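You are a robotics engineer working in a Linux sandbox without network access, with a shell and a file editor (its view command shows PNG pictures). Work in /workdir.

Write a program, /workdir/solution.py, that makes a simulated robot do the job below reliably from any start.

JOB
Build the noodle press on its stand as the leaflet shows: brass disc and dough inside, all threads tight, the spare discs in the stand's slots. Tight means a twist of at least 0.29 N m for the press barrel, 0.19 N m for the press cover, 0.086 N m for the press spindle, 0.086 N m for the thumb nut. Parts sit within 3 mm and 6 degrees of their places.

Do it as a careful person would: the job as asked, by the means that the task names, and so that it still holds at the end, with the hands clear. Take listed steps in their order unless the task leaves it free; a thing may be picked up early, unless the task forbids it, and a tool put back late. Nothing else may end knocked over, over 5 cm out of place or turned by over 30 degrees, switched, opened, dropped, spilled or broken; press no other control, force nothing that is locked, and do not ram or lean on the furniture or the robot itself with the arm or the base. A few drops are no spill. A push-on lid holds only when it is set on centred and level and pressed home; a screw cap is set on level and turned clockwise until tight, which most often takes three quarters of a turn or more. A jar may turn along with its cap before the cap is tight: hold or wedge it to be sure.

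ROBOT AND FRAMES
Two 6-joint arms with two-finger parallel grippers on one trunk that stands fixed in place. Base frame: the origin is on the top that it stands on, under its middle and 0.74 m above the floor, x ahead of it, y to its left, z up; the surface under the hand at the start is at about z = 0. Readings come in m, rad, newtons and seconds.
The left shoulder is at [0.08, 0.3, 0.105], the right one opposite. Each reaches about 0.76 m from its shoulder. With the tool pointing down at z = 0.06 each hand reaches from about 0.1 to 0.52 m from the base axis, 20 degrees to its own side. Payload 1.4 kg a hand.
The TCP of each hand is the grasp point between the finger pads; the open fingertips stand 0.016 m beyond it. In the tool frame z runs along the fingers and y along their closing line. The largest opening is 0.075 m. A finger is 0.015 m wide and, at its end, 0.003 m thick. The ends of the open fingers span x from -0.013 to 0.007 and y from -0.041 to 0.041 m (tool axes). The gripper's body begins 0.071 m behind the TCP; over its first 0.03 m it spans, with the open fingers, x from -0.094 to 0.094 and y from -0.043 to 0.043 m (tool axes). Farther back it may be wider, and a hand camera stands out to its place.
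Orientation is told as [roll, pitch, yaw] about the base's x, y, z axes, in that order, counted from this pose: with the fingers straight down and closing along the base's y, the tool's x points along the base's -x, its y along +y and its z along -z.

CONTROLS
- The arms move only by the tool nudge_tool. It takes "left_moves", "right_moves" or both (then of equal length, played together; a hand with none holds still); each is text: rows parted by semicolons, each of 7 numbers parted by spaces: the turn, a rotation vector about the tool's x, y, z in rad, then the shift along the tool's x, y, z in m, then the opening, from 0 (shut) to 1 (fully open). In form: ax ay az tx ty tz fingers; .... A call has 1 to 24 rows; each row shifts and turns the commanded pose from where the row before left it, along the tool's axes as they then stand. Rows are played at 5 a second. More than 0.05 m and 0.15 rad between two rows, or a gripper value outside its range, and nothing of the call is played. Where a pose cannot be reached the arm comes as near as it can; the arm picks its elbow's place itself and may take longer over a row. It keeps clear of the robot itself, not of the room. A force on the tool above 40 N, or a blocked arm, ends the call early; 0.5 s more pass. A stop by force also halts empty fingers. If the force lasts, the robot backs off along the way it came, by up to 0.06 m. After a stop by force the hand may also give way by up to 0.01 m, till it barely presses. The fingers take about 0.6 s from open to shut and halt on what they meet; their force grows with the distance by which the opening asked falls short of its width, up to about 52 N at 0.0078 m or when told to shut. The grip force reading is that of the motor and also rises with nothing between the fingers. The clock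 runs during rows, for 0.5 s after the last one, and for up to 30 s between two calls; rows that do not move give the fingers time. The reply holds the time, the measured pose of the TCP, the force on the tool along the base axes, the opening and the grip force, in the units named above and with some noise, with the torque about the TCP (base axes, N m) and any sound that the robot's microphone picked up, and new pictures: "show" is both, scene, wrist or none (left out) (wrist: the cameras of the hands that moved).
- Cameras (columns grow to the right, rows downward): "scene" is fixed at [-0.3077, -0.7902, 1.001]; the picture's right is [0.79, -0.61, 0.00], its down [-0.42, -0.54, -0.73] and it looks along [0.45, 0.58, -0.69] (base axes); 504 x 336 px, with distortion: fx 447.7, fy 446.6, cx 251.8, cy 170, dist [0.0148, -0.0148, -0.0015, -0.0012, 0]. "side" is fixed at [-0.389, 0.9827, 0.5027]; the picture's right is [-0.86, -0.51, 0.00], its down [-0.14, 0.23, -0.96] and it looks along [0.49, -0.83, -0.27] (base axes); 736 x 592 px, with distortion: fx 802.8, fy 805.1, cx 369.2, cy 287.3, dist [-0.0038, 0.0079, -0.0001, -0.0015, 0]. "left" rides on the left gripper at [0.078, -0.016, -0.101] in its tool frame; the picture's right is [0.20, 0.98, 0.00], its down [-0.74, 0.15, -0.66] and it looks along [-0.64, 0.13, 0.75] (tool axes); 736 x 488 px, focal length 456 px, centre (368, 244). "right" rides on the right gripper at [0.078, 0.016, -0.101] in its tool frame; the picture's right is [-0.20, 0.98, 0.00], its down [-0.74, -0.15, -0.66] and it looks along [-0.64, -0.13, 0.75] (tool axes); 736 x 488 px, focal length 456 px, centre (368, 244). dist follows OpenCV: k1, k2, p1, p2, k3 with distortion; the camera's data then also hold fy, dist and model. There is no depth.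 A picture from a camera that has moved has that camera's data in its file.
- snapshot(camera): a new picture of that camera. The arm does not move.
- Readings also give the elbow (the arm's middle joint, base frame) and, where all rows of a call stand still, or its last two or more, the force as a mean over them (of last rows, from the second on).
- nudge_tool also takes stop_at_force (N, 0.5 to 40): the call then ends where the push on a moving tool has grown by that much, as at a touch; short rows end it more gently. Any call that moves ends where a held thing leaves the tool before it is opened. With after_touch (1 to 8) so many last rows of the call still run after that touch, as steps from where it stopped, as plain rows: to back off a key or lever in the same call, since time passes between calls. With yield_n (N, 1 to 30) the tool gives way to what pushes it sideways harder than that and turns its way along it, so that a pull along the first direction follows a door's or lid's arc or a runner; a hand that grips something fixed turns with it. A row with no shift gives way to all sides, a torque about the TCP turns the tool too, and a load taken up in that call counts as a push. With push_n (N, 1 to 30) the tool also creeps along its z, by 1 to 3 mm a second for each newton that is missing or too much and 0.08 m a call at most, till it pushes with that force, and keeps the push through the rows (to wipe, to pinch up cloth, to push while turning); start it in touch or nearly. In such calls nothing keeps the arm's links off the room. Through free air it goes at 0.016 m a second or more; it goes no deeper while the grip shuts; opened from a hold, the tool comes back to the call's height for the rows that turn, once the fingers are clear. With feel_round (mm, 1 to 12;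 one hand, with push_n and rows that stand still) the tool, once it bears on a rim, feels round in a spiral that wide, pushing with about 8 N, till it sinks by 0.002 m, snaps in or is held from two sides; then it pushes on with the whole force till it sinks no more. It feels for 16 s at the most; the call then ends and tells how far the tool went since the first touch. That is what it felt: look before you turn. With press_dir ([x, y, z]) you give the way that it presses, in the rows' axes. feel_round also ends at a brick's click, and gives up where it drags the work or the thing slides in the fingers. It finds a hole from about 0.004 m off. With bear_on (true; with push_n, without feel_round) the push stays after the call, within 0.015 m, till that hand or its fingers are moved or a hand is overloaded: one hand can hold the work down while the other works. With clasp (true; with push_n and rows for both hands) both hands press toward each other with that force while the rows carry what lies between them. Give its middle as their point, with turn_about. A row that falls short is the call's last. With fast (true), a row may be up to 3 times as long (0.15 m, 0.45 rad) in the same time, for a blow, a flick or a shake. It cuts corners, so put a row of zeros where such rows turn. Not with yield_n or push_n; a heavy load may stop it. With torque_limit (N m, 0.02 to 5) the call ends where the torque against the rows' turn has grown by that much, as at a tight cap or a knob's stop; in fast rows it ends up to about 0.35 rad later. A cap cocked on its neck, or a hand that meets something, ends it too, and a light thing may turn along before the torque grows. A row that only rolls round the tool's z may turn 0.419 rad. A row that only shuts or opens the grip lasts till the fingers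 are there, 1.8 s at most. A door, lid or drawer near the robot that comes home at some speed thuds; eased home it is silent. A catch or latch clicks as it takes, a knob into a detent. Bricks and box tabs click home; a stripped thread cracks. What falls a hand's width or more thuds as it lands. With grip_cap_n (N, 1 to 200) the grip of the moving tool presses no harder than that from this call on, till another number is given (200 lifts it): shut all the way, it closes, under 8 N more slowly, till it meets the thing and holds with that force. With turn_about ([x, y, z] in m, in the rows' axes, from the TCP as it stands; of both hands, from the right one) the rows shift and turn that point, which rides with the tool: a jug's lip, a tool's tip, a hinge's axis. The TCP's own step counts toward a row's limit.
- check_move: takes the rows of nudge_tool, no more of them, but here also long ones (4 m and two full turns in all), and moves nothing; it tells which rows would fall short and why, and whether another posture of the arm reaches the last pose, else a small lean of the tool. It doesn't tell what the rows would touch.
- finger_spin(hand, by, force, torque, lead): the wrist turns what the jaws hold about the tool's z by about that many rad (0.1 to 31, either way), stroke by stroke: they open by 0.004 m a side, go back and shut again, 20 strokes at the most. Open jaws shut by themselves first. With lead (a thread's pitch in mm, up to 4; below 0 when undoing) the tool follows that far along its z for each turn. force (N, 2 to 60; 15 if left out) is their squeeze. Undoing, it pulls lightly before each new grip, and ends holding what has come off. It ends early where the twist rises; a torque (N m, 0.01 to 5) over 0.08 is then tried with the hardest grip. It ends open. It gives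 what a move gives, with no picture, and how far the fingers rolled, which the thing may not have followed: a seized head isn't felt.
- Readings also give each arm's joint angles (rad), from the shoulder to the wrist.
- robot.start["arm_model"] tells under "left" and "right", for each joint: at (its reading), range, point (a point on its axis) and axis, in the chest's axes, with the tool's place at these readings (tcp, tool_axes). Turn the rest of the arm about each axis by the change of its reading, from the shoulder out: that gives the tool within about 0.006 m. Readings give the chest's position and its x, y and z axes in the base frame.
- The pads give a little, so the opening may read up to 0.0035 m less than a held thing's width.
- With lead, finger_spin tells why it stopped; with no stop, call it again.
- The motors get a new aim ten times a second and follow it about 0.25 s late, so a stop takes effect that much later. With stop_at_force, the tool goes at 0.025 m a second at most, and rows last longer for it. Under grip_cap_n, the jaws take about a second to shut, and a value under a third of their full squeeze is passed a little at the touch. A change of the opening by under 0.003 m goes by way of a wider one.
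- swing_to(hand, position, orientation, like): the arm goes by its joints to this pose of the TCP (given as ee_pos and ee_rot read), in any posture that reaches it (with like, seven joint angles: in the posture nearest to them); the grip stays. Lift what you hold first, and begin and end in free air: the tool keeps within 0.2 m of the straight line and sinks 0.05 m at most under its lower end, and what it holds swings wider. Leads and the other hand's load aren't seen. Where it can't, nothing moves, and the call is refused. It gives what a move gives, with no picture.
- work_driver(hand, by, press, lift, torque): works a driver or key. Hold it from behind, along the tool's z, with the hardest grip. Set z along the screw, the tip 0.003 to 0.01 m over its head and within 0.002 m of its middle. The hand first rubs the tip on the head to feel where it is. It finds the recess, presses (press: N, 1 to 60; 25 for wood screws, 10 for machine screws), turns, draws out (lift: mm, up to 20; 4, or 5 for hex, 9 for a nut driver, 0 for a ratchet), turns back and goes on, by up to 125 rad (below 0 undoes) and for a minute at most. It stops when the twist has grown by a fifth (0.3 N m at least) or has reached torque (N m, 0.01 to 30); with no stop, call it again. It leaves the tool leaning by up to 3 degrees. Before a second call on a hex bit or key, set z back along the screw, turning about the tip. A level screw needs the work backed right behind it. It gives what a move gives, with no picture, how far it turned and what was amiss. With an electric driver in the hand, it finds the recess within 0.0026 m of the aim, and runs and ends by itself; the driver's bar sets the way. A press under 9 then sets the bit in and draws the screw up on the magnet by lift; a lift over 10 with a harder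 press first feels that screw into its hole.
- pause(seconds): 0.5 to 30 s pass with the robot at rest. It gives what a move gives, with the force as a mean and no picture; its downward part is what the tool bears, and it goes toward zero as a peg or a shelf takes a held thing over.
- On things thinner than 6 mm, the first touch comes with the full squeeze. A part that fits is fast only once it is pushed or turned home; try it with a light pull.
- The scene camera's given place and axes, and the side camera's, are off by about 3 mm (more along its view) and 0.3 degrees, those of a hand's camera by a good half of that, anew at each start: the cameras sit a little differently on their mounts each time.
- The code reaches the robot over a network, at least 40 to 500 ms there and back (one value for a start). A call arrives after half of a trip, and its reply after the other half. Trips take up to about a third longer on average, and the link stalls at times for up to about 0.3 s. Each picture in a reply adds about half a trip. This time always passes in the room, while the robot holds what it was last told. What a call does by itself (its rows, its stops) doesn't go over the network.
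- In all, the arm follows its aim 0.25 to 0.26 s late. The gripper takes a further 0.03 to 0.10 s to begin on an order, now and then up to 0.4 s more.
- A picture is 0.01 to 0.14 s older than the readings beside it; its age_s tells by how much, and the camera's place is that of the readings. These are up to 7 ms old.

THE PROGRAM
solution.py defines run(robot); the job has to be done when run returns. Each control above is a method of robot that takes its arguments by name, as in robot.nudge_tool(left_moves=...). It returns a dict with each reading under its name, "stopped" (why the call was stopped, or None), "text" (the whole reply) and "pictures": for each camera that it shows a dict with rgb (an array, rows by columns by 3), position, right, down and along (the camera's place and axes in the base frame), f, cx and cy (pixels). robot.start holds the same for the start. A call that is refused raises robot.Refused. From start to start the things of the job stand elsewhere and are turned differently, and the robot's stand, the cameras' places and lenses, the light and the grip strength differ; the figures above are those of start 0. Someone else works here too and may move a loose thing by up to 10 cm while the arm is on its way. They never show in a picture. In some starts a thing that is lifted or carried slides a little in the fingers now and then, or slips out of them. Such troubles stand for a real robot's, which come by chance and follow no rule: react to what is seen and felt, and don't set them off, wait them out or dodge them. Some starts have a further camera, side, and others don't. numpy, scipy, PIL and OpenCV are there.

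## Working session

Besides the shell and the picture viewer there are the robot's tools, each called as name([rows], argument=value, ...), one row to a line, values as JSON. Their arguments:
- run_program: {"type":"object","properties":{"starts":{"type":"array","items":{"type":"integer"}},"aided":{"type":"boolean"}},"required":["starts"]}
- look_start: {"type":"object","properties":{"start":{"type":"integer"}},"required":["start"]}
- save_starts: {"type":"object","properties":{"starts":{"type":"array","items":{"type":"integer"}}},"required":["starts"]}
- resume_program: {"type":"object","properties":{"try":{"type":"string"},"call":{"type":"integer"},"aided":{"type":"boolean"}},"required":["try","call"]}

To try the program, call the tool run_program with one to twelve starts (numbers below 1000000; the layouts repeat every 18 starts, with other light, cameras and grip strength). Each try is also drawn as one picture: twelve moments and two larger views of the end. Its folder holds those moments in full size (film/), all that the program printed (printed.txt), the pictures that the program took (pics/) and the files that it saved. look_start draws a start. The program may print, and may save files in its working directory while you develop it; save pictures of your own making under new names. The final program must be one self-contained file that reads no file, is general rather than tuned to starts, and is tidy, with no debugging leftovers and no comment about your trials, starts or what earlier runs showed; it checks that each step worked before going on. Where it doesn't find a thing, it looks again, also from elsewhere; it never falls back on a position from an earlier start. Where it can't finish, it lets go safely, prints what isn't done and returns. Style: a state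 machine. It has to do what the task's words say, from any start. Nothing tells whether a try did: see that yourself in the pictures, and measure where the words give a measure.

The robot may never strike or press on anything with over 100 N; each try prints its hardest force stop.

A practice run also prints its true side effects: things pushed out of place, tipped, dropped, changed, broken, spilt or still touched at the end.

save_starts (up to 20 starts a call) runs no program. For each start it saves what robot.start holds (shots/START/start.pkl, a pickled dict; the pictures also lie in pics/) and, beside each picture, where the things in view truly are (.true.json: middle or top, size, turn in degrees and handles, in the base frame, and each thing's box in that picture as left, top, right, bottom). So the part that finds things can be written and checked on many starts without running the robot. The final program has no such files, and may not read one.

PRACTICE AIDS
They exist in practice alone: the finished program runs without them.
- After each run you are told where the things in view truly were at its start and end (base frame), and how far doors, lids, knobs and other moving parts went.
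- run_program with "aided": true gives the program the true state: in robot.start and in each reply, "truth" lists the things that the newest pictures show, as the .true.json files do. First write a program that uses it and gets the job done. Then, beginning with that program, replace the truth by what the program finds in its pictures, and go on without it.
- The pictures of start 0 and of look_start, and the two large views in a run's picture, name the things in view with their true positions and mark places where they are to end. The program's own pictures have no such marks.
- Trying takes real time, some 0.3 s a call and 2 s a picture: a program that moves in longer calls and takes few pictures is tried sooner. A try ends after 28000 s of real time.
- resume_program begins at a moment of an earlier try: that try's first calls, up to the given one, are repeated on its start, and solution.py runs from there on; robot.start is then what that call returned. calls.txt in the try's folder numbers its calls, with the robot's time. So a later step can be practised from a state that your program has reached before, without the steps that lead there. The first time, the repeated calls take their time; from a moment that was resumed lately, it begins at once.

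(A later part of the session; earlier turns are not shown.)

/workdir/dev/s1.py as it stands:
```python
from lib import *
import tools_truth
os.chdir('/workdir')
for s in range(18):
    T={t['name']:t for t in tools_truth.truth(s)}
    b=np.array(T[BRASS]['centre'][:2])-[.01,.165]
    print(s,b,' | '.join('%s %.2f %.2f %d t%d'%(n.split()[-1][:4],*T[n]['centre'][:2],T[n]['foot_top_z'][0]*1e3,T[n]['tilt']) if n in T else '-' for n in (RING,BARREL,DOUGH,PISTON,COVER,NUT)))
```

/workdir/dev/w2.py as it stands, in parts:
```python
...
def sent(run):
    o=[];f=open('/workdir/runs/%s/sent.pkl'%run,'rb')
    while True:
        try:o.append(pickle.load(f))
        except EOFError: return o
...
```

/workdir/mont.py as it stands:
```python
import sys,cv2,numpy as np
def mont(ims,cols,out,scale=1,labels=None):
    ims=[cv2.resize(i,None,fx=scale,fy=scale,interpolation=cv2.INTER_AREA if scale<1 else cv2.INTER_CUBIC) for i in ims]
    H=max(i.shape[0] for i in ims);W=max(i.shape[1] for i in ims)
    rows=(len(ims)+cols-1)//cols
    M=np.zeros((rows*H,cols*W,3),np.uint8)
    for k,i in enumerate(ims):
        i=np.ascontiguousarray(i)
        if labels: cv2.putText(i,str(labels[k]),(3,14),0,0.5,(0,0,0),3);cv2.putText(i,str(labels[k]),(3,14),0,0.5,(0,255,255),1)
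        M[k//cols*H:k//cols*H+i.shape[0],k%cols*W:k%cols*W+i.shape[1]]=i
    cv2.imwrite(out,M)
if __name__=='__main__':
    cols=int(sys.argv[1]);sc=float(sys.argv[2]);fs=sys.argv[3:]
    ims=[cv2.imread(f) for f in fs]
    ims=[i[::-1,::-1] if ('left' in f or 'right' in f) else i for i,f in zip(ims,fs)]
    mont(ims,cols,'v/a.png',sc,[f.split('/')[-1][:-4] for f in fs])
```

```bash
cd /workdir; cat src/68_plan.py src/60_find.py; cat dev/harness.py dev/y1.py dev/y3.py dev/y4.py dev/q8.py
```

```text
# ---------------------------------------------------------------------------------------------
# The leaflet's steps, and the choice of grips for them
# ---------------------------------------------------------------------------------------------

class Thread(NamedTuple):
    """A thread's lead and the squeeze in N that runs it in. It is tightened in steps of notch
    degrees, bearing down with press newtons, until the torque reads so many N m."""
    lead: float
    squeeze: float
    notch: float
    press: float
    torque: float


class Step:
    """A part goes onto its parent, or onto the stand.

    Heights in mm over the parent's foot: where the part ends, where it starts to go in, and where
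    the fingers let it go.
    """

    def __init__(self, name, parent, seat, mouth, let_go=None, thread=None):
        self.name, self.parent, self.thread, self.kind = name, parent, thread, KINDS[name]
        self.seat, self.mouth = seat * MM, mouth * MM
        self.let_go = self.seat if let_go is None else let_go * MM
        self.depth = self.mouth - self.let_go
        self.tolerance = 0.28 * self.depth + MM

    def base(self, room):
        """The part's pose at height zero."""
        if self.name in SPARES:
            return room.stand @ pose(SLOT_Y[self.name] * MM * Y) @ ON_EDGE
        return room.places[self.parent] if self.parent else room.stand

    def bearer(self, room):
        return room.thing(self.parent) if self.parent else (STAND, room.stand)

    def entry(self, room):
        return self.base(room)[:3, 3] + self.mouth * Z

    def targets(self, room, height):
        """The part's poses at this height. The handle mustn't bar the way to the slots."""
        base = shifted(self.base(room), height * Z)
        if self.name != HANDLE:
            return base[None]
        places = base @ about(Z, np.array([0, np.pi / 2]))
        bearings = heading((inv(room.stand) @ places)[:, :3, 0])
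        return places[np.abs(wrap(bearings - 66 * DEG, np.pi)) > 28 * DEG]


STEPS = [
    Step(RING, None, 0, 6.4),
    Step(BRASS, RING, 3.5, 17.5, let_go=19.5),
    Step(BARREL, RING, 5.3, 16, let_go=10.3, thread=Thread(2 * MM, 14, 2, 8, 0.58)),
    Step(DOUGH, BARREL, 0, 85, let_go=57),
    Step(PISTON, BARREL, 56, 85, let_go=66),
    Step(COVER, BARREL, 73, 85, let_go=78, thread=Thread(2 * MM, 12, 2, 6, 0.45)),
    Step(SPINDLE, COVER, 5.5, 25.7, let_go=22, thread=Thread(4 * MM, 18, 0.8, 2, 0.27)),
    Step(HANDLE, SPINDLE, 83, 103),
    Step(NUT, SPINDLE, 93, 103, let_go=98, thread=Thread(1 * MM, 18, 0.8, 2, 0.27)),
    *[Step(name, None, 23, 34) for name in SPARES]]

RELAY_COST = 2.5  # what it is worth to save setting a part down and taking it anew


def stand_off(tools):
    return shifted(tools @ pose(-0.035 * Z), 0.015 * Z)


class Planner:
    """Finds the cheapest way to bring a step's part to its place: by one grip or, with the part
    set down in between, by several. Costs are arrays by arm, grip and the part's symmetry."""

    def __init__(self, room, arms, step):
        self.room, self.arms, self.step, self.kind = room, arms, step, step.kind
        self.grip_costs = np.array([grip.cost for grip in self.kind.grips])
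        self.onward = self.table(self.giving).min(-1)
        self.relays, self.relay_costs = [], []

    def table(self, cost):
        return np.array([[cost(arm, tools, grip)
                          for tools, grip in zip(self.kind.tools, self.kind.grips)]
                         for arm in self.arms])

    def dislike(self, arm, tools, opening):
        return arm.dislike(tools, opening, [self.step.name], [arm.other.solve(arm.other.parked)])

    def giving(self, arm, tools, grip):
        step, opening = self.step, grip.width + 6 * MM
        low, high = (step.targets(self.room, height)[:, None] @ tools
                     for height in (step.let_go + 2 * MM, step.mouth + 0.02))
        sight_line = unit((step.entry(self.room) - shoulder(arm.other.hand)) * [1, 1, 0])
        return (self.dislike(arm, low, opening) + 0.5 * self.dislike(arm, high, opening)
                + 5 * np.maximum(low[..., :3, 2] @ sight_line - 0.3, 0)).reshape(-1)

    def taking(self, place, arm, tools, grip):
        return (self.dislike(arm, place @ tools, grip.opening)
                + 0.5 * self.dislike(arm, stand_off(place @ tools), grip.opening))

    def free_spots(self, rounds):
        """Clear and level places to set a part down: near each arm, farther out, and between."""
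        spots = np.array([tile + shift for tile in GROUND for shift in grid(0.03, 0.02)])
        heights = self.room.ground(spots[:, None] + grid(0.035, 0.035))
        spots = spots + heights[:, 4:5] * Z
        clearance = np.min([shape.distance(apply(inv(place), spots + 0.045 * Z))
                            for shape, place in self.room.obstacles([self.step.name])[1:-1]
                            + [(FIXTURES, self.room.board)]], 0)
        worth = (np.minimum(clearance, 0.08) - 10 * np.ptp(heights, 1)
                 - np.maximum(np.abs(spots[:, 1]) - 0.42, 0))
        left, right = (norm((spots - shoulder(hand))[:, :2], axis=1) for hand in SIDE)
        between, chosen = np.maximum(np.maximum(left, right) - 0.37, 0), []
        for astray in [left - 0.27, right - 0.27, left - 0.37, right - 0.37] + [between] * rounds:
            chosen.append(spots[(worth - 0.5 * np.abs(astray)).argmax()] * [1, 1, 0])
            worth -= 2 * np.maximum(0.05 - norm((spots - chosen[-1])[:, :2], axis=1), 0)
        return np.array(chosen)

    def plan_relays(self, overturned):
        if len(self.relays):
            return
        attitudes = tipped([0], 1) + (tipped([98], 8) if overturned else [])
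        if len(self.kind.symmetries) < 24:
            attitudes += list(about(Z, np.arange(20, 180, 20) * DEG))
        spots = self.free_spots(1 if overturned else 6)
        places = np.vstack([self.room.resting(self.kind, attitude, spots) for attitude in attitudes])
        footing = self.room.ground(apply(places, 1.2 * self.kind.corners))
        self.relays = places[np.ptp(footing, 1) == 0]
        taking = self.table(partial(self.taking, self.relays[:, None])).min(-1)
        for _ in range(2):
            rest = (self.grip_costs + self.onward)[..., None]
            self.relay_costs = RELAY_COST + (taking + rest).min((0, 1))
            self.onward = np.minimum(self.onward, (taking + self.relay_costs).min(-1))

    def overturned(self, place):
        return (place @ self.kind.symmetries)[:, 2, 2].max() < -0.3

    def grasp(self):
        """The arm, the grip and the tool's pose in the part's frame to take the part with."""
        place = self.room.places[self.step.name]
        taking = self.table(partial(self.taking, place)) + self.grip_costs[:, None]
        for _ in range(40):
            direct = (taking + self.onward[..., None]).min()
            if not direct < taking.min() + self.onward.min() + RELAY_COST:
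                self.plan_relays(self.overturned(place))
            total = taking + np.minimum(self.onward, 99)[..., None]
            if total.min() == np.inf:
                break
            best = np.unravel_index(total.argmin(), total.shape)
            arm, grip, tool = self.arms[best[0]], self.kind.grips[best[1]], self.kind.tools[best[1:]]
            inward = shifted(place @ tool, 6 * MM * unit((shoulder(arm.hand) - place[:3, 3]) * [1, 1, 0]))
            corners = arm.calibration.angles(np.array([stand_off(inward), inward]))
            dbg("grasp", arm.hand, "grip", best[1], "pitch", tilt(place @ tool @ about(X, np.pi)) / DEG, "total", total.min(), "take", taking[best], "min", taking.min(), self.onward.min(), "relays", len(self.relays))
            arm.other.park()
            if not arm.guarded(arm.paced([arm.aim, arm.solve(arm.parked), *corners])):
                return arm, grip, tool
            taking[best] = np.inf
        self.room.lose(self.step.name, self.room.middle(self.step.name))
        raise Setback("no hand can take the %s" % self.step.name)

    def relay(self, arm, grip):
        """The cost and the pose of the best place to set the held part down."""
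        self.plan_relays(self.overturned(arm.tool @ arm.held))
        tools = self.kind.symmetries @ inv(arm.held)
        costs = (self.taking(shifted(self.relays[:, None], 3 * MM * Z), arm, tools, grip)
                 + np.minimum(self.relay_costs, 99)[:, None])
        relay, turn = np.unravel_index(costs.argmin(), costs.shape)
        return costs.min(), self.relays[relay] @ self.kind.symmetries[turn]

    def delivery(self, arm, grip):
        """Whether the held part can go straight to its place, and its pose there or at a relay."""
        tools = self.kind.symmetries @ inv(arm.held)
        targets = self.step.targets(self.room, self.step.let_go)[:, None] @ self.kind.symmetries
        costs = self.giving(arm, tools, grip)
        if not costs.min() < self.onward.min() + RELAY_COST:
            cost, relay = self.relay(arm, grip)
            dbg("delivery", costs.min(), "relayed", cost)
            if cost < costs.min():
                return False, relay
        if costs.min() == np.inf:
            raise Setback("no place to bring the %s to" % self.step.name)
        if self.step.thread:
            turned = [self.giving(arm, about(Z, -angle * DEG) @ tools, grip) for angle in (30, 60, 90)]
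            costs = costs + np.minimum(turned, 4).sum(0)
        return True, targets.reshape(-1, 4, 4)[costs.argmin()]

    def stroke(self):
        """The arm, the tool's pose in the part's frame and the angle of a stroke that turns it."""
        step, choices = self.step, []
        ends = pose([self.room.places[step.name][:3, 3] + 8 * MM * Z,
                     step.base(self.room)[:3, 3] + step.seat * Z])
        for arm in self.arms:
            for grip in self.kind.grips:
                tools = about(Z, np.arange(0, -360, -10) * DEG) @ grip.tool
                worst = costs = self.dislike(arm, ends[:, None] @ tools, grip.opening).max(0)
                for tens in range(1, 17):
                    worst = np.maximum(worst, np.roll(costs, -tens))
                    choices.append((grip.cost + worst.min() + 20 / tens, arm, tools[worst.argmin()],
                                    tens * 10 * DEG))
        cost, *choice = min(choices, key=lambda choice: choice[0])
        dbg("stroke", cost, choice[0].hand, "pitch", np.arccos(-choice[1][2, 2]) / DEG, choice[2] / DEG)
        if cost == np.inf:
            raise Setback("no hand can turn the %s" % step.name)
        return choice
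# ---------------------------------------------------------------------------------------------
# Finding the loose parts
# ---------------------------------------------------------------------------------------------

TILE = 0.08
FIXTURES = Shape(*BOARD.prisms[1:])


def grid(half, step):
    marks = np.arange(-half, half + step / 2, step)
    return np.array([[x, y, 0] for x in marks for y in marks])


def tipped(angles, ways):
    """Attitudes that lean by each of these angles toward so many sides."""
    sides = np.arange(ways) * 2 * np.pi / ways
    return [about([np.cos(side), np.sin(side), 0], angle * DEG) for angle in angles for side in sides]


ATTITUDES = {RING: list(about(Z, np.array([0, 20, 40]) * DEG)),
             BARREL: tipped([0], 1) + tipped([90], 20)[:10],
             DOUGH: tipped([0], 1) + tipped([90], 12)[:6],
             PISTON: tipped([0], 1) + tipped([35], 4),
             COVER: tipped([0], 1) + tipped([15], 4),
             SPINDLE: tipped([84], 24),
             HANDLE: list(about(Z, np.arange(0, 180, 10) * DEG)),
             **{name: tipped([0], 1) for name in (NUT, BRASS, *SPARES)}}


def best_views(views, points, count):
    """The views that show the most of these points from near by."""
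    worth = np.array([view.sees(points).mean() / norm(view.eye - points.mean(0)) for view in views])
    return [views[i] for i in np.argsort(-worth)[:count] if worth[i] > 0.5]


def best_spot(views, room, kind, attitude, spots, slack):
    """How well the pictures show a part in this attitude at the best of these spots, and where."""
    places = room.resting(kind, attitude, spots)
    centre = places[len(places) // 2]
    rates = rate_moves(views, kind.shape, centre, places @ inv(centre), slack, 70)
    return rates.max(), places[rates.argmax()]


def best_first(found):
    return [place for _, place in sorted(found, key=lambda pair: -pair[0])]


def settle(views, room, name, spot):
    """How well the pictures show a part near a spot, however it may lie there, and its pose."""
    kind, spots = KINDS[name], spot * [1, 1, 0] + grid(12 * MM, 3 * MM)
    attitudes = tipped([0, 180], 1) + tipped([18, 38], 6) + tipped([90], 12) + tipped([135], 8)
    if name == RING:
        attitudes = [attitude @ turn for attitude in attitudes for turn in ATTITUDES[RING]]
    places = best_first([best_spot(views, room, kind, attitude, spots, 3) for attitude in attitudes])
    fits = [Fit(views, kind.shape, place, spread(4, 6), (8, 5, 4), pivot=apply(place, kind.middle))
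            for place in places[:8]]
    place = max(fits, key=lambda fit: (fit.score - 0.2) * fit.count).place
    rate = rate_moves(views, kind.shape, place, np.eye(4)[None], 3)[0]
    if norm(lean_of(place)) < (4 if name in (BARREL, HANDLE, SPINDLE) else 8) * DEG:
        place = room.levelled(kind, place)
    return rate, place


def sighting(views, room, name, tiles):
    """How well the pictures show a part within these square patches of ground, and its pose."""
    kind, found, spots = KINDS[name], [], []
    for tile in tiles:
        patch = tile + grid(TILE / 2, 5 * MM)
        near = best_views(views, patch[::5] + 0.02 * Z, 5)
        found += [best_spot(near, room, kind, attitude, patch, 4)
                  for attitude in ATTITUDES[name] if near]
    taken, settled = room.things([name]) + [(PLATTER, room.board)], [(0.0, None)]
    for place in best_first(found):
        spot = apply(place, kind.middle)
        if (len(spots) < 3 and all(norm(spot - other) > 0.02 for other in spots)
                and all(shape.distance(apply(inv(at), spot)) > 3 * MM for shape, at in taken)):
            spots.append(spot)
            near = best_views(views, apply(place, kind.corners), 5)
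            settled += [settle(near, room, name, spot)] if near else []
    return max(settled, key=lambda pair: pair[0])


def find_board(views):
    """The board's pose from the fixed cameras, and how well they show it."""
    shape, found = Group(Room(np.eye(4)).things()), []
    moves = pose(grid(0.1, 8 * MM))
    for spot in ([0.33, y, 0] for y in (-0.2, 0, 0.2)):
        for place in pose(spot) @ about(Z, np.arange(-24, 25, 3) * DEG):
            rates = rate_moves(views, shape, place, moves, 3)
            found.append((rates.max(), moves[rates.argmax()] @ place))
    place = best_first(found)[0]
    fits = [Fit([view], shape, place, spread([8, 8, 0.01], [0.01, 0.01, 2]), (8, 5, 3, 2))
            for view in views]
    twist = np.average([twist_between(place, fit.place) for fit in fits], 0,
                       [fit.score * fit.count + 1e-6 for fit in fits])
    return twisted(place, twist, place[:3, 3]), max(rate for rate, _ in found)


def find_leaflet(views, board):
    """The leaflet's pose behind the board, and how well the pictures show it."""
    shifts = [[x * MM, y * MM, 0] for x in range(-30, 31, 3) for y in range(-160, 161, 4)]
    moves, found = board @ pose(shifts) @ inv(board), []
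    for turn in about(Z, np.arange(-9, 10, 1.5) * DEG):
        place = board @ pose([0.157, 0, 0]) @ turn @ LEAFLET_LEAN
        rates = rate_moves(views, LEAFLET, place, moves, 4)
        found.append((rates.max(), moves[rates.argmax()] @ place))
    return best_first(found)[0], max(rate for rate, _ in found)


def holes_in_place(view, centre):
    """How many of the brass disc's 37 holes, on circles 5 mm apart, lie level round a centre."""
    light = view.lab[..., 0]
    around = cv2.morphologyEx(light, cv2.MORPH_CLOSE, np.ones((7, 7), np.uint8))
    dark = (light == cv2.erode(light, np.ones((5, 5), np.uint8))) & (light < 0.85 * around)
    rays = view.rays(np.argwhere(dark)[:, ::-1])
    holes = view.eye - centre + rays * (centre - view.eye)[2] / rays[:, 2:]
    holes = holes[norm(holes, axis=1) < 18 * MM]
    radii = norm(holes - grid(1.6 * MM, 0.2 * MM)[:, None], axis=2)
    dbg("holes", (np.abs(wrap(radii, 5 * MM)) < 0.4 * MM).sum(1).max())
    return (np.abs(wrap(radii, 5 * MM)) < 0.4 * MM).sum(1).max()


# ---- development harness ----
import pickle,base64,zlib,traceback,time,os
np.set_printoptions(precision=2,suppress=True,linewidth=200)
U=np.array([MM]*3+[DEG]*3)
class Proxy:
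    def __init__(s,r,n=0): s.r=r;s.start=r.start;s.Refused=r.Refused;s.n=n;s.t=r.start.get('time',0);s.truth={};s.note(r.start)
    def note(s,x):
        s.t=x.get('time',s.t)
        for t in x.get('truth') or []:
            o=s.truth.get(t['name']); s.truth[t['name']]=t
            if o and not (JOB[0] and JOB[0].step and JOB[0].step.name==t['name'] and STATE_[0]!='pick') and 'pakoda' not in t['name'] and norm(np.subtract(o['centre'],t['centre']))>0.0035: dbg('  !! MOVED',t['name'],o['centre'],t['centre'],t['yaw'],t['tilt'])
    def __getattr__(s,k):
        f=getattr(s.r,k)
        def g(**a):
            x=f(**a);s.n+=1;s.note(x);s.last=x
            for line in x.get('text','').split('\n'):
                if k!='check_move' and any(w in line.lower() for w in('sound','heard','stopp','short','reach','clear of')): dbg('  !!',line[:300])
            return x
        return g
P_=None;JOB=[None];BUSY=set();LOG=[];SHOWN=[0]
def dbg(*a):
    LOG.append('%4d %5.0f '%(P_.n,P_.t)+' '.join('%.2f'%x if isinstance(x,(float,np.floating)) else str(x) for x in a))
    open('log.txt','a').write(LOG[-1]+'\n')
def show(tag,views,items,size=None):
    ims=[]
    sh,pl=items[0]; pts=apply(pl,sh.rows[:,:3]); c=(pts.max(0)+pts.min(0))/2; rad=size or max(norm(pts-c,axis=1).max()*1.5,0.035)
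    for v in views[-3:]:
        r=rad*v.focal[0]/norm(c-v.eye); sc=160/r; u=v.project(c)
        M=np.array([[sc,0,160-sc*u[0]],[0,sc,160-sc*u[1]]]); im=cv2.warpAffine(np.ascontiguousarray(v.rgb[:,:,::-1]),M,(320,320),flags=cv2.INTER_CUBIC)
        for k,(s,p) in enumerate(items):
            q,_=v.contour(s,p); q=q[v.sees(q,items[:k]+items[k+1:])]
            for w in v.project(q)*sc+M[:,2]: cv2.circle(im,(int(round(w[0])),int(round(w[1]))),1,[(0,255,0),(255,0,255),(255,255,0)][k%3],-1)
        im=np.ascontiguousarray(im[::-1,::-1]); cv2.putText(im,'%d %s'%(P_.n,tag),(3,14),0,0.5,(0,0,255),1); ims.append(im)
    SHOWN[0]+=1; cv2.imwrite('d%04d_%03d_%s.jpg'%(P_.n,SHOWN[0],tag),np.hstack(ims))
def keep(tag,views,extra):
    o=[]
    for v in views:
        o.append((cv2.imencode('.jpg',v.rgb,[1,97])[1],cv2.imencode('.png',v.free)[1],v.camera,v.focal,v.centre,v.lens))
    seen={}; flatten(JOB[0],seen)
    pickle.dump((o,extra,zlib.compress(pickle.dumps((P_.n,seen,id(JOB[0]),STATE_[0],P_.truth)))),open('k_%s_%d.pkl'%(tag,P_.n),'wb'))
def kept(path):
    o,extra,blob=pickle.load(open(path,'rb')); V=[]
    for r,f,*rest in o:
        v=View.__new__(View); v.rgb=cv2.imdecode(r,1); v.free=cv2.imdecode(f,0); v.camera,v.focal,v.centre,v.lens=rest; v.edge_maps={}; V.append(v)
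    return V,extra,restore(blob)[0],pickle.loads(zlib.decompress(blob))[-1]
STATE_=['']
import io
CLS={c.__name__:c for c in(Job,Worker,Room,Eyes,Planner,Calibration)}
def flatten(o,seen):
    if o is P_: return ('@',)
    if isinstance(o,Step): return ('@step',o.name)
    if isinstance(o,Kind): return ('@kind',[k for k in KINDS if KINDS[k] is o][0])
    if isinstance(o,Grip): return ('@grip',tuple(o))
    if type(o).__name__ in CLS:
        if id(o) not in seen: seen[id(o)]=None; seen[id(o)]=(type(o).__name__,{k:flatten(v,seen) for k,v in o.__dict__.items()})
        return ('@obj',id(o))
    if isinstance(o,dict): return {k:flatten(v,seen) for k,v in o.items() if k!='pictures'}
    if isinstance(o,(list,tuple)): return [flatten(v,seen) for v in o]
    return o
def inflate(seen,root):
    objs={i:CLS[c].__new__(CLS[c]) for i,(c,d) in seen.items()}
    def f(o):
        if isinstance(o,tuple): return P_ if o[0]=='@' else [s for s in STEPS if s.name==o[1]][0] if o[0]=='@step' else KINDS[o[1]] if o[0]=='@kind' else Grip(*o[1]) if o[0]=='@grip' else objs[o[1]]
        if isinstance(o,dict): return {k:f(v) for k,v in o.items()}
        return [f(v) for v in o] if isinstance(o,list) else o
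    for i,(c,d) in seen.items(): objs[i].__dict__.update(DEFAULTS.get(c,{})); objs[i].__dict__.update(f(d))
    return objs[root]
DEFAULTS={}
HOOKS=[]
def mark(job,state):
    JOB[0]=job; STATE_[0]=state.__name__; seen={}; flatten(job,seen)
    dbg('==',state.__name__,job.step and job.step.name,'real %.0f'%(time.time()-T0))
    if state.__name__ not in('find','wake'): open('state_%d.pkl'%P_.n,'wb').write(zlib.compress(pickle.dumps((P_.n,seen,id(job),state.__name__,P_.truth))))
    for h in HOOKS: h(job,state)
def restore(blob):
    n,seen,root,name,truth=pickle.loads(zlib.decompress(blob))
    if P_: P_.n=n; P_.truth={**truth,**P_.truth}
    job=inflate(seen,root); return job,getattr(job,name)
def tell(*names):
    o=[]
    for n in names:
        t=P_.truth.get(n)
        if t: o+=[n[-7:],(np.array(t['centre'][:2]+t['foot_top_z'])*1e3).round().astype(int),'yaw %d tilt %d'%(t['yaw'],t['tilt'])]
    if o: dbg('  TRUTH',*o)
T0=time.time()
SENT=[];_send=Arm.send
def send_(s,commands,**k):
    before=s.angles
    try: return _send(s,commands,**k)
    finally:
        with open('sent.pkl','ab') as f: pickle.dump((P_.n,s.hand,getattr(s,'load',None),STATE_[0],np.array(commands),before,s.angles,s.aim,{q:s.reply[s.hand+'_'+q] for q in('wrist_force','torque','grip_width','grasp_force')}),f)
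Arm.send=send_
def run(robot):
    global P_
    P_=Proxy(robot)
    try:
        if 'STATE' in globals(): job,state=restore(base64.b64decode(STATE))
        else: job=Job(P_); state=job.wake
        job.run(state)
    except Exception: dbg(traceback.format_exc()); print(LOG[-1][-200:])
    dbg('real',time.time()-T0,'cpu',time.process_time())
def lost_hook(job,state):
    if state.__name__=='choose_step' and job.step and job.step.name not in SPARES and job.step.name in P_.truth:
        if norm(np.array(P_.truth[job.step.name]['centre'][:2])-job.room.stand[:2,3])>0.03: raise RuntimeError('LOST')
HOOKS.append(lost_hook)
def budget_hook(job,state):
    if job.setbacks>3 or job.states>40: raise RuntimeError('BUDGET')
HOOKS.append(budget_hook)
# after the job: undo test (even) or strip test (odd) on the nut
def end_hook(job,state):
    if state.__name__!='finish' or len(job.room.mounted)<12: return
    try:
        job.step=step=[s for s in STEPS if s.name==NUT][0]; job.planner=Planner(job.room,job.arms,step); job.grip=step.kind.grips[0]
        job.gauge=lambda:0; job.take_stance(); del job.gauge; arm=job.arm
        arm.move(job.stroke_pose(0)); start=0.4*job.sweep
        arm.follow(arm.arc(job.stroke_pose(0),step.entry(job.room),start)); arm.shut(45)
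        way=1 if P_.n%2 else -1
        for c in range(1,31):
            arm.send(arm.commands([arm.solve(job.stroke_pose(start+way*c*DEG))],press=6))
            dbg('TEST',way*c,arm.torque,arm.reply[arm.hand+'_wrist_force'],-twist_between(job.stroke_pose(start),arm.tool)[5]/DEG,[P_.truth[n]['yaw'] for n in(NUT,SPINDLE,COVER,BARREL,RING,'press stand')])
        arm.release(job.grip.opening); arm.lift(0.035)
    except Exception: dbg(traceback.format_exc())
HOOKS.append(end_hook)
def ends_hook(job,state):
    if state.__name__!='pick' or job.step.name!=RING: return
    room=job.room
    V=job.eyes.look_around(room.middle(BARREL)+0.02*Z,(0.14,0.155,0.17,0.19,0.21),0.07); keep('ends',V,room.places[BARREL])
    job.step=STEPS[3]
    for k in range(3):
        job.pick(); arm=job.arm; dbg('lifted',arm.width/MM,arm.reply[arm.hand+'_grasp_force']); tell(DOUGH)
        job.target=job.room.levelled(job.step.kind,arm.tool@arm.held); job.regrip()
    raise RuntimeError('DONE')
HOOKS.append(ends_hook)
from k1 import *
import off,json,re
from pic import pics
off.dbg=lambda *a:0
def states(run,pat): return [int(l[:4]) for l in open('runs/%s/log.txt'%run) if re.search(pat,l)]
def view(run,n,job,width=0.063):
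    f=pics(run)[n]; p=json.load(open(f[:-4]+'.json')); p['rgb']=cv2.imread(f)[:,:,::-1]; v=View(p)
    arm=[a for a in job.arms if a.hand in f.split('/')[-1]][0]
    tool=arm.calibration.tool(joints(arm.hand,v.camera@inv(arm.stated_mount))); v.camera=tool@arm.mount; mask_fingers(v,tool,width); return v
def unwrap(v,place,zs,half=60,n=120,r=23.25):
    e=apply(inv(place),v.eye); a=heading(e)+np.linspace(-half,half,n)*DEG
    P=np.stack(np.broadcast_arrays(r*MM*np.cos(a)[None],r*MM*np.sin(a)[None],zs[:,None]),-1)
    return cv2.remap(v.rgb,v.project(apply(place,P.reshape(-1,3))).reshape(len(zs),n,2).astype(np.float32),None,cv2.INTER_CUBIC)
if __name__=='__main__':
  ims=[]
  for run in ['024_start%d'%s for s in(41,42,44,48,45,38,53,51)]:
    job,_=load(run,states(run,'== pick press barrel')[-1]); n=states(run,'refit press barrel')
    v=view(run,n[-1],job); pl=job.room.places[BARREL]; K=KINDS[BARREL]
    pl=search([v],K.shape,pl,spread(2.5,1),apply(pl,K.middle)).place
    tip=apply(v.camera@inv(job.arms[0].mount),PAD)
    if apply(inv(pl),tip)[2]<0.04: pl=pl@turn_about(K.middle,np.pi*X)
    im=np.ascontiguousarray(unwrap(v,pl,(85-np.arange(-3,19,0.08))*MM,n=190)[:,:,::-1])
    for z in range(0,19,2): cv2.line(im,(0,int((z+3)/.08)),(8,int((z+3)/.08)),(0,0,255)); cv2.putText(im,str(z),(9,int((z+3)/.08)+4),0,.35,(0,0,255))
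    ims.append(im)
  for k in (0,1):
   for run in ['024_start%d'%s for s in(41,42,44,48,45,38,53,51)]:
    for f in sorted(glob.glob('runs/%s/k_aim_*.pkl'%run)):
        V,g,job,T=kept(f)
        if job.step.name==BARREL:
            v=V[min(k,len(V)-2)]; pl=search([v],K.shape,g,spread(2.5,1),g[:3,3]).place
            if pl[2,2]<0: pl=pl@turn_about(K.middle,np.pi*X)
            im=np.ascontiguousarray(unwrap(v,pl,np.arange(-3,19,0.08)*MM,n=190)[:,:,::-1]); ims.append(im)
            for z in range(0,19,2): cv2.line(im,(0,int((z+3)/.08)),(8,int((z+3)/.08)),(0,0,255))
            break
  sheet(ims,8)
```

```bash
cd /workdir; export OMP_NUM_THREADS=1 OPENBLAS_NUM_THREADS=1; cat dev/k1.py dev/off.py; ls runs/025_*/k_ends*; cd dev; python3 s1.py | cut -c1-220
```

```text
from off import *
def crop(v,c,rad,items,n=240):
    r=rad*v.focal[0]/norm(c-v.eye); sc=n/2/r; u=v.project(c)
    M=np.array([[sc,0,n/2-sc*u[0]],[0,sc,n/2-sc*u[1]]]); im=cv2.warpAffine(np.ascontiguousarray(v.rgb[:,:,::-1]),M,(n,n),flags=cv2.INTER_CUBIC)
    for k,(s,p) in enumerate(items[:1]):
        q,_=v.contour(s,p); q=q[v.sees(q,items[:k]+items[k+1:])]
        for w in v.project(q)*sc+M[:,2]: cv2.circle(im,(int(round(w[0])),int(round(w[1]))),1,(0,255,0),-1)
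    return np.ascontiguousarray(im[::-1,::-1])
def sheet(ims,cols):
    ims=ims+[0*ims[0]]*(-len(ims)%cols); cv2.imwrite('v/a.png',np.vstack([np.hstack(ims[i:i+cols]) for i in range(0,len(ims),cols)]))
if __name__=='__main__':
  ims=[]
  for f in sorted(glob.glob('runs/%s/k_%s_*.pkl'%(sys.argv[1],sys.argv[2]))):
    V,seat,job,T=kept(f)
    if sys.argv[3] in job.step.name:
        ims+=[crop(v,apply(seat,job.step.kind.middle),0.045,[(job.step.kind.shape,seat)]+job.room.things([job.step.name]),200) for v in V]
  sheet(ims[:24],6)
# offline: from off import *; job,state=load('020_start34',582)
import glob,os,sys,time
os.chdir('/workdir')
_src=''.join(open(f).read() for f in sorted(glob.glob('src/[1-8]*.py'))+['dev/harness.py'])
open("/tmp/off_src.py","w").write(_src); exec(compile(_src,"/tmp/off_src.py",'exec'),globals())
def dbg(*a): print(' '.join('%.2f'%x if isinstance(x,(float,np.floating)) else str(x) for x in a))
def show(*a,**k): pass
Arm.guarded=lambda s,p:False
def _follow(s,path): s.aim=path[-1]
_follow0=Arm.follow; Arm.follow=_follow
def load(run,n): return restore(open('runs/%s/state_%d.pkl'%(run,n),'rb').read())
runs/025_start59/k_ends_95.pkl
runs/025_start60/k_ends_95.pkl
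runs/025_start62/k_ends_95.pkl
runs/025_start66/k_ends_95.pkl
runs/025_start68/k_ends_104.pkl
runs/025_start77/k_ends_104.pkl
runs/025_start78/k_ends_95.pkl
runs/025_start86/k_ends_95.pkl
0 [ 0.29 -0.1 ] ring 0.36 0.14 12 t0 | barr 0.23 0.25 0 t0 | roll 0.16 -0.03 12 t0 | pist 0.34 0.24 0 t0 | cove 0.15 -0.21 -2 t19 | nut 0.21 -0.31 12 t0
1 [0.34 0.05] ring 0.27 0.30 12 t0 | barr 0.29 0.38 0 t0 | roll 0.42 0.39 0 t0 | pist 0.15 0.20 0 t0 | cove 0.15 -0.07 0 t0 | nut 0.27 -0.04 12 t0
2 [ 0.34 -0.05] ring 0.18 0.20 -1 t12 | barr 0.25 0.29 0 t0 | roll 0.16 0.04 -7 t90 | pist 0.28 0.09 12 t0 | cove 0.16 -0.12 0 t0 | nut 0.39 -0.26 12 t0
3 [0.29 0.  ] ring 0.13 -0.10 -3 t13 | barr 0.37 0.19 12 t0 | roll 0.14 0.17 0 t0 | pist 0.26 0.32 0 t0 | cove 0.28 -0.34 0 t0 | nut 0.41 0.04 12 t0
4 [ 0.34 -0.05] ring 0.44 0.09 12 t0 | barr 0.49 0.21 0 t0 | roll 0.25 0.18 12 t0 | pist 0.36 0.29 0 t0 | cove 0.19 -0.23 -3 t15 | nut 0.45 -0.37 0 t0
5 [0.34 0.  ] ring 0.17 0.21 0 t0 | barr 0.32 0.38 -8 t90 | roll 0.27 0.11 12 t0 | pist 0.42 0.35 0 t0 | cove 0.50 -0.27 0 t0 | nut 0.16 0.00 0 t0
6 [0.34 0.05] ring 0.25 0.27 12 t0 | barr 0.50 0.41 -3 t90 | roll 0.15 0.16 0 t0 | pist 0.20 0.12 -2 t41 | cove 0.42 -0.30 0 t0 | nut 0.24 -0.16 12 t0
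7 [ 0.34 -0.05] ring 0.20 0.11 -3 t21 | barr 0.19 0.27 0 t0 | roll 0.41 0.18 12 t0 | pist 0.18 -0.09 0 t0 | cove 0.49 -0.35 -2 t14 | nut 0.47 -0.18 12 t0
8 [ 0.34 -0.15] ring 0.41 0.16 -4 t18 | barr 0.19 0.19 -6 t90 | roll 0.30 0.20 0 t0 | pist 0.16 -0.06 0 t0 | cove 0.33 -0.48 0 t0 | nut 0.51 -0.43 0 t0
9 [ 0.29 -0.1 ] ring 0.22 0.20 12 t0 | barr 0.32 0.23 0 t0 | roll 0.13 -0.00 0 t0 | pist 0.39 0.06 12 t0 | cove 0.25 -0.29 12 t0 | nut 0.40 -0.43 0 t180
10 [ 0.34 -0.15] ring 0.18 -0.24 0 t0 | barr 0.18 0.09 0 t0 | roll 0.16 -0.02 0 t0 | pist 0.29 0.17 0 t0 | cove 0.25 -0.01 12 t0 | nut 0.40 -0.34 12 t0
11 [ 0.34 -0.05] ring 0.16 -0.00 0 t0 | barr 0.33 0.19 12 t0 | roll 0.19 0.14 0 t0 | pist 0.22 0.23 12 t0 | cove 0.16 -0.08 0 t0 | nut 0.24 -0.17 12 t0
12 [0.29 0.  ] ring 0.18 0.13 12 t0 | barr 0.32 0.36 -9 t90 | roll 0.24 0.35 0 t0 | pist 0.37 0.35 0 t0 | cove 0.43 -0.32 -2 t13 | nut 0.14 -0.19 0 t0
13 [ 0.34 -0.1 ] ring 0.34 0.14 12 t0 | barr 0.15 0.08 0 t0 | roll 0.23 -0.03 12 t0 | pist 0.23 0.15 12 t0 | cove 0.41 -0.30 12 t0 | nut 0.43 -0.42 0 t0
14 [ 0.34 -0.05] ring 0.27 0.04 12 t0 | barr 0.28 0.32 -8 t90 | roll 0.28 0.13 12 t0 | pist 0.24 0.30 0 t0 | cove 0.45 -0.39 0 t0 | nut 0.18 -0.01 0 t0
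15 [ 0.34 -0.15] ring 0.26 0.01 12 t0 | barr 0.23 0.10 12 t0 | roll 0.17 -0.06 -8 t90 | pist 0.36 0.19 0 t0 | cove 0.18 -0.36 0 t0 | nut 0.37 -0.36 12 t0
16 [ 0.34 -0.1 ] ring 0.25 -0.23 12 t0 | barr 0.43 0.12 12 t0 | roll 0.45 0.04 12 t0 | pist 0.17 0.13 0 t0 | cove 0.15 -0.09 0 t0 | nut 0.46 -0.29 12 t0
17 [ 0.34 -0.1 ] ring 0.27 0.00 12 t0 | barr 0.17 0.00 0 t0 | roll 0.52 0.15 0 t0 | pist 0.47 0.23 0 t0 | cove 0.33 -0.44 0 t0 | nut 0.25 -0.41 -3 t35
```

```bash
cd /workdir; grep -v "creep\|cal \|aligned\|find \|way " runs/025_start66/log.txt | cut -c1-200 | tail -50; cat dev/w2.py
```

```text
 108   184 lifted 33.10 2.50
 108   184   TRUTH gh roll [236 354  31  87] yaw -145 tilt 0
 110   187   !! MOVED dough roll [0.237, 0.354, 0.059] [0.234, 0.352, 0.076] -145.00 3
 111   187 in hand 0.66 62 [ 0.07 -0.05 -0.1  -0.04 -0.02  0.02] gain 0.01 width 33.10
 112   190   !! MOVED dough roll [0.234, 0.352, 0.076] [0.237, 0.354, 0.039] -145.00 3
 120   199   lowered -6.50 [-0.68 -1.71 -2.25 -0.15  0.11  0.06]
 124   204 refit dough roll 0.83 84 [-0.21 -0.61  0.11 -0.02  0.16 -0.14]
 124   204 grasp left grip 11 pitch 44.95 total 3.50 take 1.12 min 0.11 0.22 relays 10
 128   213 refit dough roll 0.76 63 [-2.03  0.6  -0.27 -0.03  0.04 -0.02]
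 130   216 refit dough roll 0.68 77 [ 1.72 -0.91 -0.01 -0.03 -0.08 -0.24]
 135   226 width 31.90 3.10
 136   229   !! MOVED dough roll [0.235, 0.353, 0.028] [0.235, 0.352, 0.053] -145.00 0
 137   229 in hand 0.36 76 [-0.33 -0.3  11.46  0.13  0.38 -0.15] gain 0.25 width 27.10
 137   229 lifted 27.10 9.10
 137   229   TRUTH gh roll [235 352  25  81] yaw -145 tilt 0
 139   232   !! MOVED dough roll [0.235, 0.352, 0.053] [0.232, 0.326, 0.068] -145.00 1
 140   232 in hand 0.37 77 [-0.06 -0.05  0.06  0.01  0.02 -0.01] gain 0.01 width 27.40
 141   235   !! MOVED dough roll [0.232, 0.326, 0.068] [0.236, 0.349, 0.042] -145.00 1
 142   236   !! MOVED dough roll [0.236, 0.349, 0.042] [0.236, 0.351, 0.039] -145.00 1
 150   246   lowered -9.01 [ 1.16  4.26 -1.16  1.37 -0.33 -0.17]
 154   251 refit dough roll 0.71 61 [-2.42  7.42 -4.12 -0.33  0.1  -1.44]
 154   251 grasp left grip 12 pitch 51.66 total 3.04 take 2.58 min 0.12 0.22 relays 10
 158   258 refit dough roll 0.72 62 [0.43 0.3  1.31 0.08 0.17 0.28]
 160   261 refit dough roll 0.69 73 [ 0.56 -1.86  1.69  0.04 -0.07 -0.07]
 165   272 width 28.60 4.40
 166   274   !! MOVED dough roll [0.234, 0.354, 0.028] [0.234, 0.354, 0.06] -145.00 0
 167   274 in hand 0.45 70 [-0.44  0.93 -0.93 -0.01  0.05  0.02] gain -0.01 width 28.60
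 167   274 lifted 28.60 4.90
 167   274   TRUTH gh roll [234 354  32  87] yaw -145 tilt 0
 169   277   !! MOVED dough roll [0.234, 0.354, 0.06] [0.228, 0.329, 0.064] -144.00 0
 170   277 in hand 0.57 70 [-2.3   0.92  2.37 -0.2  -0.98  0.18] gain 0.10 width 28.60
 171   280   !! MOVED dough roll [0.228, 0.329, 0.064] [0.233, 0.349, 0.041] -145.00 1
 172   281   !! MOVED dough roll [0.233, 0.349, 0.041] [0.233, 0.351, 0.038] -145.00 1
 179   289   lowered -6.51 [ 2.62  2.75 -0.73  0.87 -0.24 -0.2 ]
 183   294 refit dough roll 0.73 61 [ 0.13 -0.48 -2.81 -0.07  0.19 -0.41]
 183   294 Traceback (most recent call last):
  File "solution.py", line 2235, in run
    job.run(state)
    ~~~~~~~^^^^^^^
  File "solution.py", line 1795, in run
    mark(self, state)
    ~~~~^^^^^^^^^^^^^
  File "solution.py", line 2210, in mark
    for h in HOOKS: h(job,state)
                    ~^^^^^^^^^^^
  File "solution.py", line 2246, in ends_hook
    raise RuntimeError('DONE')
RuntimeError: DONE

 183   294 real 354.23 cpu 59.68
import pickle,numpy as np,sys
def sent(run):
    o=[];f=open('/workdir/runs/%s/sent.pkl'%run,'rb')
    while True:
        try:o.append(pickle.load(f))
        except EOFError: return o
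if __name__=='__main__':
  for s in (19,28,47,31,34,18,35,21):
    S=[x for x in sent('023_start%d'%s) if x[2]=='dough roll']
    print(s,' '.join('%.1f/%.1f'%(x[8]['grip_width']*1e3,x[8]['grasp_force']) for x in S[::2]))
```

```bash
cd /workdir; export OMP_NUM_THREADS=1 OPENBLAS_NUM_THREADS=1; for s in 59 62 66 68 78; do echo start $s; grep -E "grasp |^ *[0-9]+ +[0-9]+ width|lifted|in hand" runs/025_start$s/log.txt | cut -c1-140; done; cd dev; python3 -c "
from w2 import *
for x in sent('025_start66'):
    if 128<=x[0]<=152: print(x[0],x[3],'%.1f/%.1f'%(x[8]['grip_width']*1e3,x[8]['grasp_force']),x[8]['wrist_force'])
"; cat ../runs/025_start66/printed.txt | tail; ls ../runs/025_start66 | head -50
```

```text
start 59
  95   132 grasp left grip 12 pitch 52.00 total 0.94 take 0.60 min 0.07 0.25 relays 0
 106   149 width 32.00 3.20
 108   151 in hand 0.68 76 [-0.59  0.25  0.6   0.04 -0.05 -0.06] gain 0.00 width 32.00
 108   151 lifted 32.00 3.30
 111   153 in hand 0.77 76 [-0.05  0.04  0.12  0.02  0.02 -0.04] gain -0.00 width 32.00
 124   167 grasp left grip 12 pitch 51.77 total 0.93 take 0.59 min 0.07 0.25 relays 0
 135   181 width 30.80 4.60
 137   183 in hand 0.51 73 [-0.24  0.87  0.44 -0.02 -0.04 -0.02] gain -0.01 width 30.80
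 137   183 lifted 30.80 5.00
 140   185 in hand 0.57 73 [-0.04  0.04  0.11  0.   -0.01 -0.06] gain 0.01 width 30.80
 153   199 grasp left grip 12 pitch 51.73 total 0.88 take 0.55 min 0.07 0.25 relays 0
 165   214 width 32.00 3.90
 167   216 in hand 0.67 74 [-0.85  0.08  1.11 -0.02 -0.06 -0.04] gain 0.00 width 32.00
 167   216 lifted 32.00 4.20
 170   218 in hand 0.69 74 [-0.05  0.05  0.11  0.   -0.01 -0.07] gain 0.02 width 32.00
start 62
  95   134 grasp right grip 12 pitch 52.00 total 1.25 take 0.48 min 0.03 0.20 relays 0
 108   154 width 31.30 4.70
 110   156 in hand 0.51 74 [-0.7   0.21  0.31 -0.   -0.1  -0.02] gain 0.01 width 31.30
 110   156 lifted 31.30 4.40
 113   158 in hand 0.51 74 [-0.06 -0.03  0.12  0.02 -0.06 -0.03] gain 0.01 width 31.30
 126   172 grasp right grip 12 pitch 52.21 total 1.24 take 0.47 min 0.04 0.20 relays 0
 138   187 width 32.30 4.00
 140   189 in hand 0.67 74 [-0.37 -0.12  0.22 -0.02 -0.04  0.07] gain 0.00 width 32.30
 140   189 lifted 32.30 3.30
 143   192 in hand 0.71 74 [-0.01 -0.04  0.06 -0.01 -0.01  0.04] gain 0.00 width 32.30
 156   206 grasp right grip 12 pitch 52.14 total 1.24 take 0.47 min 0.05 0.20 relays 0
 168   221 width 31.30 4.40
 170   223 in hand 0.54 74 [-0.2   0.45  0.38 -0.05 -0.08  0.05] gain 0.00 width 31.30
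 170   223 lifted 31.30 4.90
 173   225 in hand 0.53 74 [-0.03 -0.06  0.1  -0.03 -0.03  0.03] gain -0.00 width 31.30
start 66
  95   161 grasp left grip 6 pitch 8.00 total 3.44 take 0.12 min 0.12 0.22 relays 10
 106   182 width 33.10 2.90
 108   184 in hand 0.66 62 [ 1.94 -0.21 -1.39 -0.06 -3.34  0.04] gain 0.11 width 33.10
 108   184 lifted 33.10 2.50
 111   187 in hand 0.66 62 [ 0.07 -0.05 -0.1  -0.04 -0.02  0.02] gain 0.01 width 33.10
 124   204 grasp left grip 11 pitch 44.95 total 3.50 take 1.12 min 0.11 0.22 relays 10
 135   226 width 31.90 3.10
 137   229 in hand 0.36 76 [-0.33 -0.3  11.46  0.13  0.38 -0.15] gain 0.25 width 27.10
 137   229 lifted 27.10 9.10
 140   232 in hand 0.37 77 [-0.06 -0.05  0.06  0.01  0.02 -0.01] gain 0.01 width 27.40
 154   251 grasp left grip 12 pitch 51.66 total 3.04 take 2.58 min 0.12 0.22 relays 10
 165   272 width 28.60 4.40
 167   274 in hand 0.45 70 [-0.44  0.93 -0.93 -0.01  0.05  0.02] gain -0.01 width 28.60
 167   274 lifted 28.60 4.90
 170   277 in hand 0.57 70 [-2.3   0.92  2.37 -0.2  -0.98  0.18] gain 0.10 width 28.60
start 68
 104   161 grasp right grip 8 pitch 22.00 total 0.90 take 0.20 min 0.06 0.24 relays 0
 117   182 width 31.50 4.20
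 119   184 in hand 0.51 64 [-0.51 -0.39  0.67  0.12 -0.03 -0.03] gain 0.01 width 31.50
 119   184 lifted 31.50 4.20
 122   186 in hand 0.53 64 [-0.03 -0.05  0.15  0.09  0.03 -0.01] gain 0.02 width 31.50
 135   202 grasp left grip 12 pitch 51.60 total 0.90 take 0.60 min 0.05 0.24 relays 0
 148   223 width 30.80 5.30
 150   225 in hand 0.56 73 [-0.23  0.53  0.17  0.01 -0.03 -0.05] gain 0.00 width 30.60
 150   225 lifted 30.60 5.10
 153   227 in hand 0.50 73 [-0.14 -0.02  0.24 -0.01 -0.02 -0.03] gain 0.00 width 30.60
 166   242 grasp left grip 11 pitch 44.78 total 0.89 take 0.44 min 0.05 0.24 relays 0
 177   259 width 31.50 3.60
 179   261 in hand 0.60 77 [-0.16  0.02  0.77 -0.15 -0.05  0.07] gain 0.01 width 31.50
 179   261 lifted 31.50 4.00
 182   264 in hand 0.61 77 [-0.06 -0.04  0.16 -0.09 -0.04  0.02] gain 0.01 width 31.50
start 78
  95   123 grasp right grip 8 pitch 22.00 total 3.71 take 0.18 min 0.15 0.30 relays 10
 108   145 width 31.60 3.80
 110   146 in hand 0.52 65 [-1.27 -0.45  1.24  0.04 -0.1   0.03] gain 0.02 width 31.60
 110   146 lifted 31.60 4.30
 113   148 in hand 0.52 65 [-0.22 -0.09  0.38  0.04  0.01  0.03] gain 0.01 width 31.60
 126   161 grasp right grip 8 pitch 21.63 total 3.72 take 0.20 min 0.14 0.30 relays 10
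 137   177 width 31.00 4.30
 139   179 in hand 0.48 66 [-1.11 -0.16  1.45 -0.04 -0.14  0.02] gain -0.00 width 31.00
 139   179 lifted 31.00 4.80
 142   181 in hand 0.43 66 [-0.35 -0.17  0.58  0.05 -0.03 -0.01] gain -0.00 width 31.00
 156   194 grasp right grip 8 pitch 21.56 total 3.73 take 0.20 min 0.13 0.30 relays 10
 165   209 width 31.70 3.20
 167   211 in hand 0.60 67 [-0.55 -0.49  0.63  0.09 -0.02 -0.02] gain 0.02 width 31.70
 167   211 lifted 31.70 3.50
 170   213 in hand 0.63 67 [-0.11  0.02  0.21  0.1   0.04 -0.02] gain 0.01 width 31.70
129 pick 54.1/0.1 [1.4, -2.2, 0.7]
131 pick 54.1/0.1 [-1.9, -1.7, 0.7]
132 pick 54.1/0.0 [0.2, -1.2, 1.1]
133 pick 54.1/0.1 [1.2, -3.1, 2.1]
134 pick 54.1/0.1 [-0.9, -0.5, 1.1]
135 pick 31.9/3.1 [1.0, -0.8, 1.3]
136 pick 27.1/9.1 [0.1, 1.1, -2.7]
139 pick 27.4/7.1 [-1.2, 2.0, -3.0]
141 pick 27.4/6.7 [1.1, -2.5, 0.3]
142 pick 27.4/6.9 [-0.2, 0.7, -0.2]
143 pick 27.4/7.1 [-0.3, -0.3, 0.8]
144 pick 27.4/7.4 [-0.1, 0.2, 0.6]
145 pick 27.4/7.2 [0.0, 1.3, 1.4]
146 pick 27.4/7.3 [0.1, 1.3, 0.0]
147 pick 27.4/6.8 [-0.6, 0.5, 2.0]
148 pick 27.6/7.0 [-0.3, 0.1, 2.8]
149 pick 27.6/7.2 [0.7, -1.5, 5.4]
150 pick 27.4/7.0 [-0.9, -1.3, 6.6]
151 pick 27.4/7.4 [-0.2, -0.4, 0.5]
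152 pick 53.6/0.1 [-0.7, -0.9, -0.2]
ile "solution.py", line 2210, in mark
    for h in HOOKS: h(job,state)
                    ~^^^^^^^^^^^
  File "solution.py", line 2246, in ends_hook
    raise RuntimeError('DONE')
RuntimeError: DONE

calls.txt
d0099_001_refit.jpg
d0101_002_refit.jpg
d0108_003_held.jpg
d0111_004_held.jpg
d0124_005_refit.jpg
d0128_006_refit.jpg
d0130_007_refit.jpg
d0137_008_held.jpg
d0140_009_held.jpg
d0154_010_refit.jpg
d0158_011_refit.jpg
d0160_012_refit.jpg
d0167_013_held.jpg
d0170_014_held.jpg
d0183_015_refit.jpg
film
film.png
k_ends_95.pkl
log.txt
pics
printed.txt
sent.pkl
solution.py
state_10.pkl
state_84.pkl
```

```bash
cd /workdir; cat dm.py | head -20; python3 dm.py 025_start66 'd01(08|30|37|40|54|67)' 3 1.0; sed -n '133,140p' runs/025_start66/calls.txt | cut -c1-400
```

```text
# dm.py run pattern [cols] [scale]: montage of debug crops
import sys,glob,cv2,re
from mont import mont
fs=[f for r in sys.argv[1].split(',') for f in sorted(glob.glob(f'runs/{r}/d*.jpg')) if re.search(sys.argv[2],f.split('/')[-1])]
ims=[]
for f in fs:
    im=cv2.imread(f); ims+=[im[:,k:k+320] for k in range(0,im.shape[1],320)]
print(len(ims)); mont(ims[-36:],int(sys.argv[3]) if len(sys.argv)>3 else 4,'v/a.png',float(sys.argv[4]) if len(sys.argv)>4 else 1)
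6
133 220.4 s nudge_tool
134 221.6 s nudge_tool
135 226.5 s nudge_tool
136 229.2 s nudge_tool
137 229.6 s snapshot
138 230.4 s check_move
139 232.2 s nudge_tool
140 232.6 s snapshot
```

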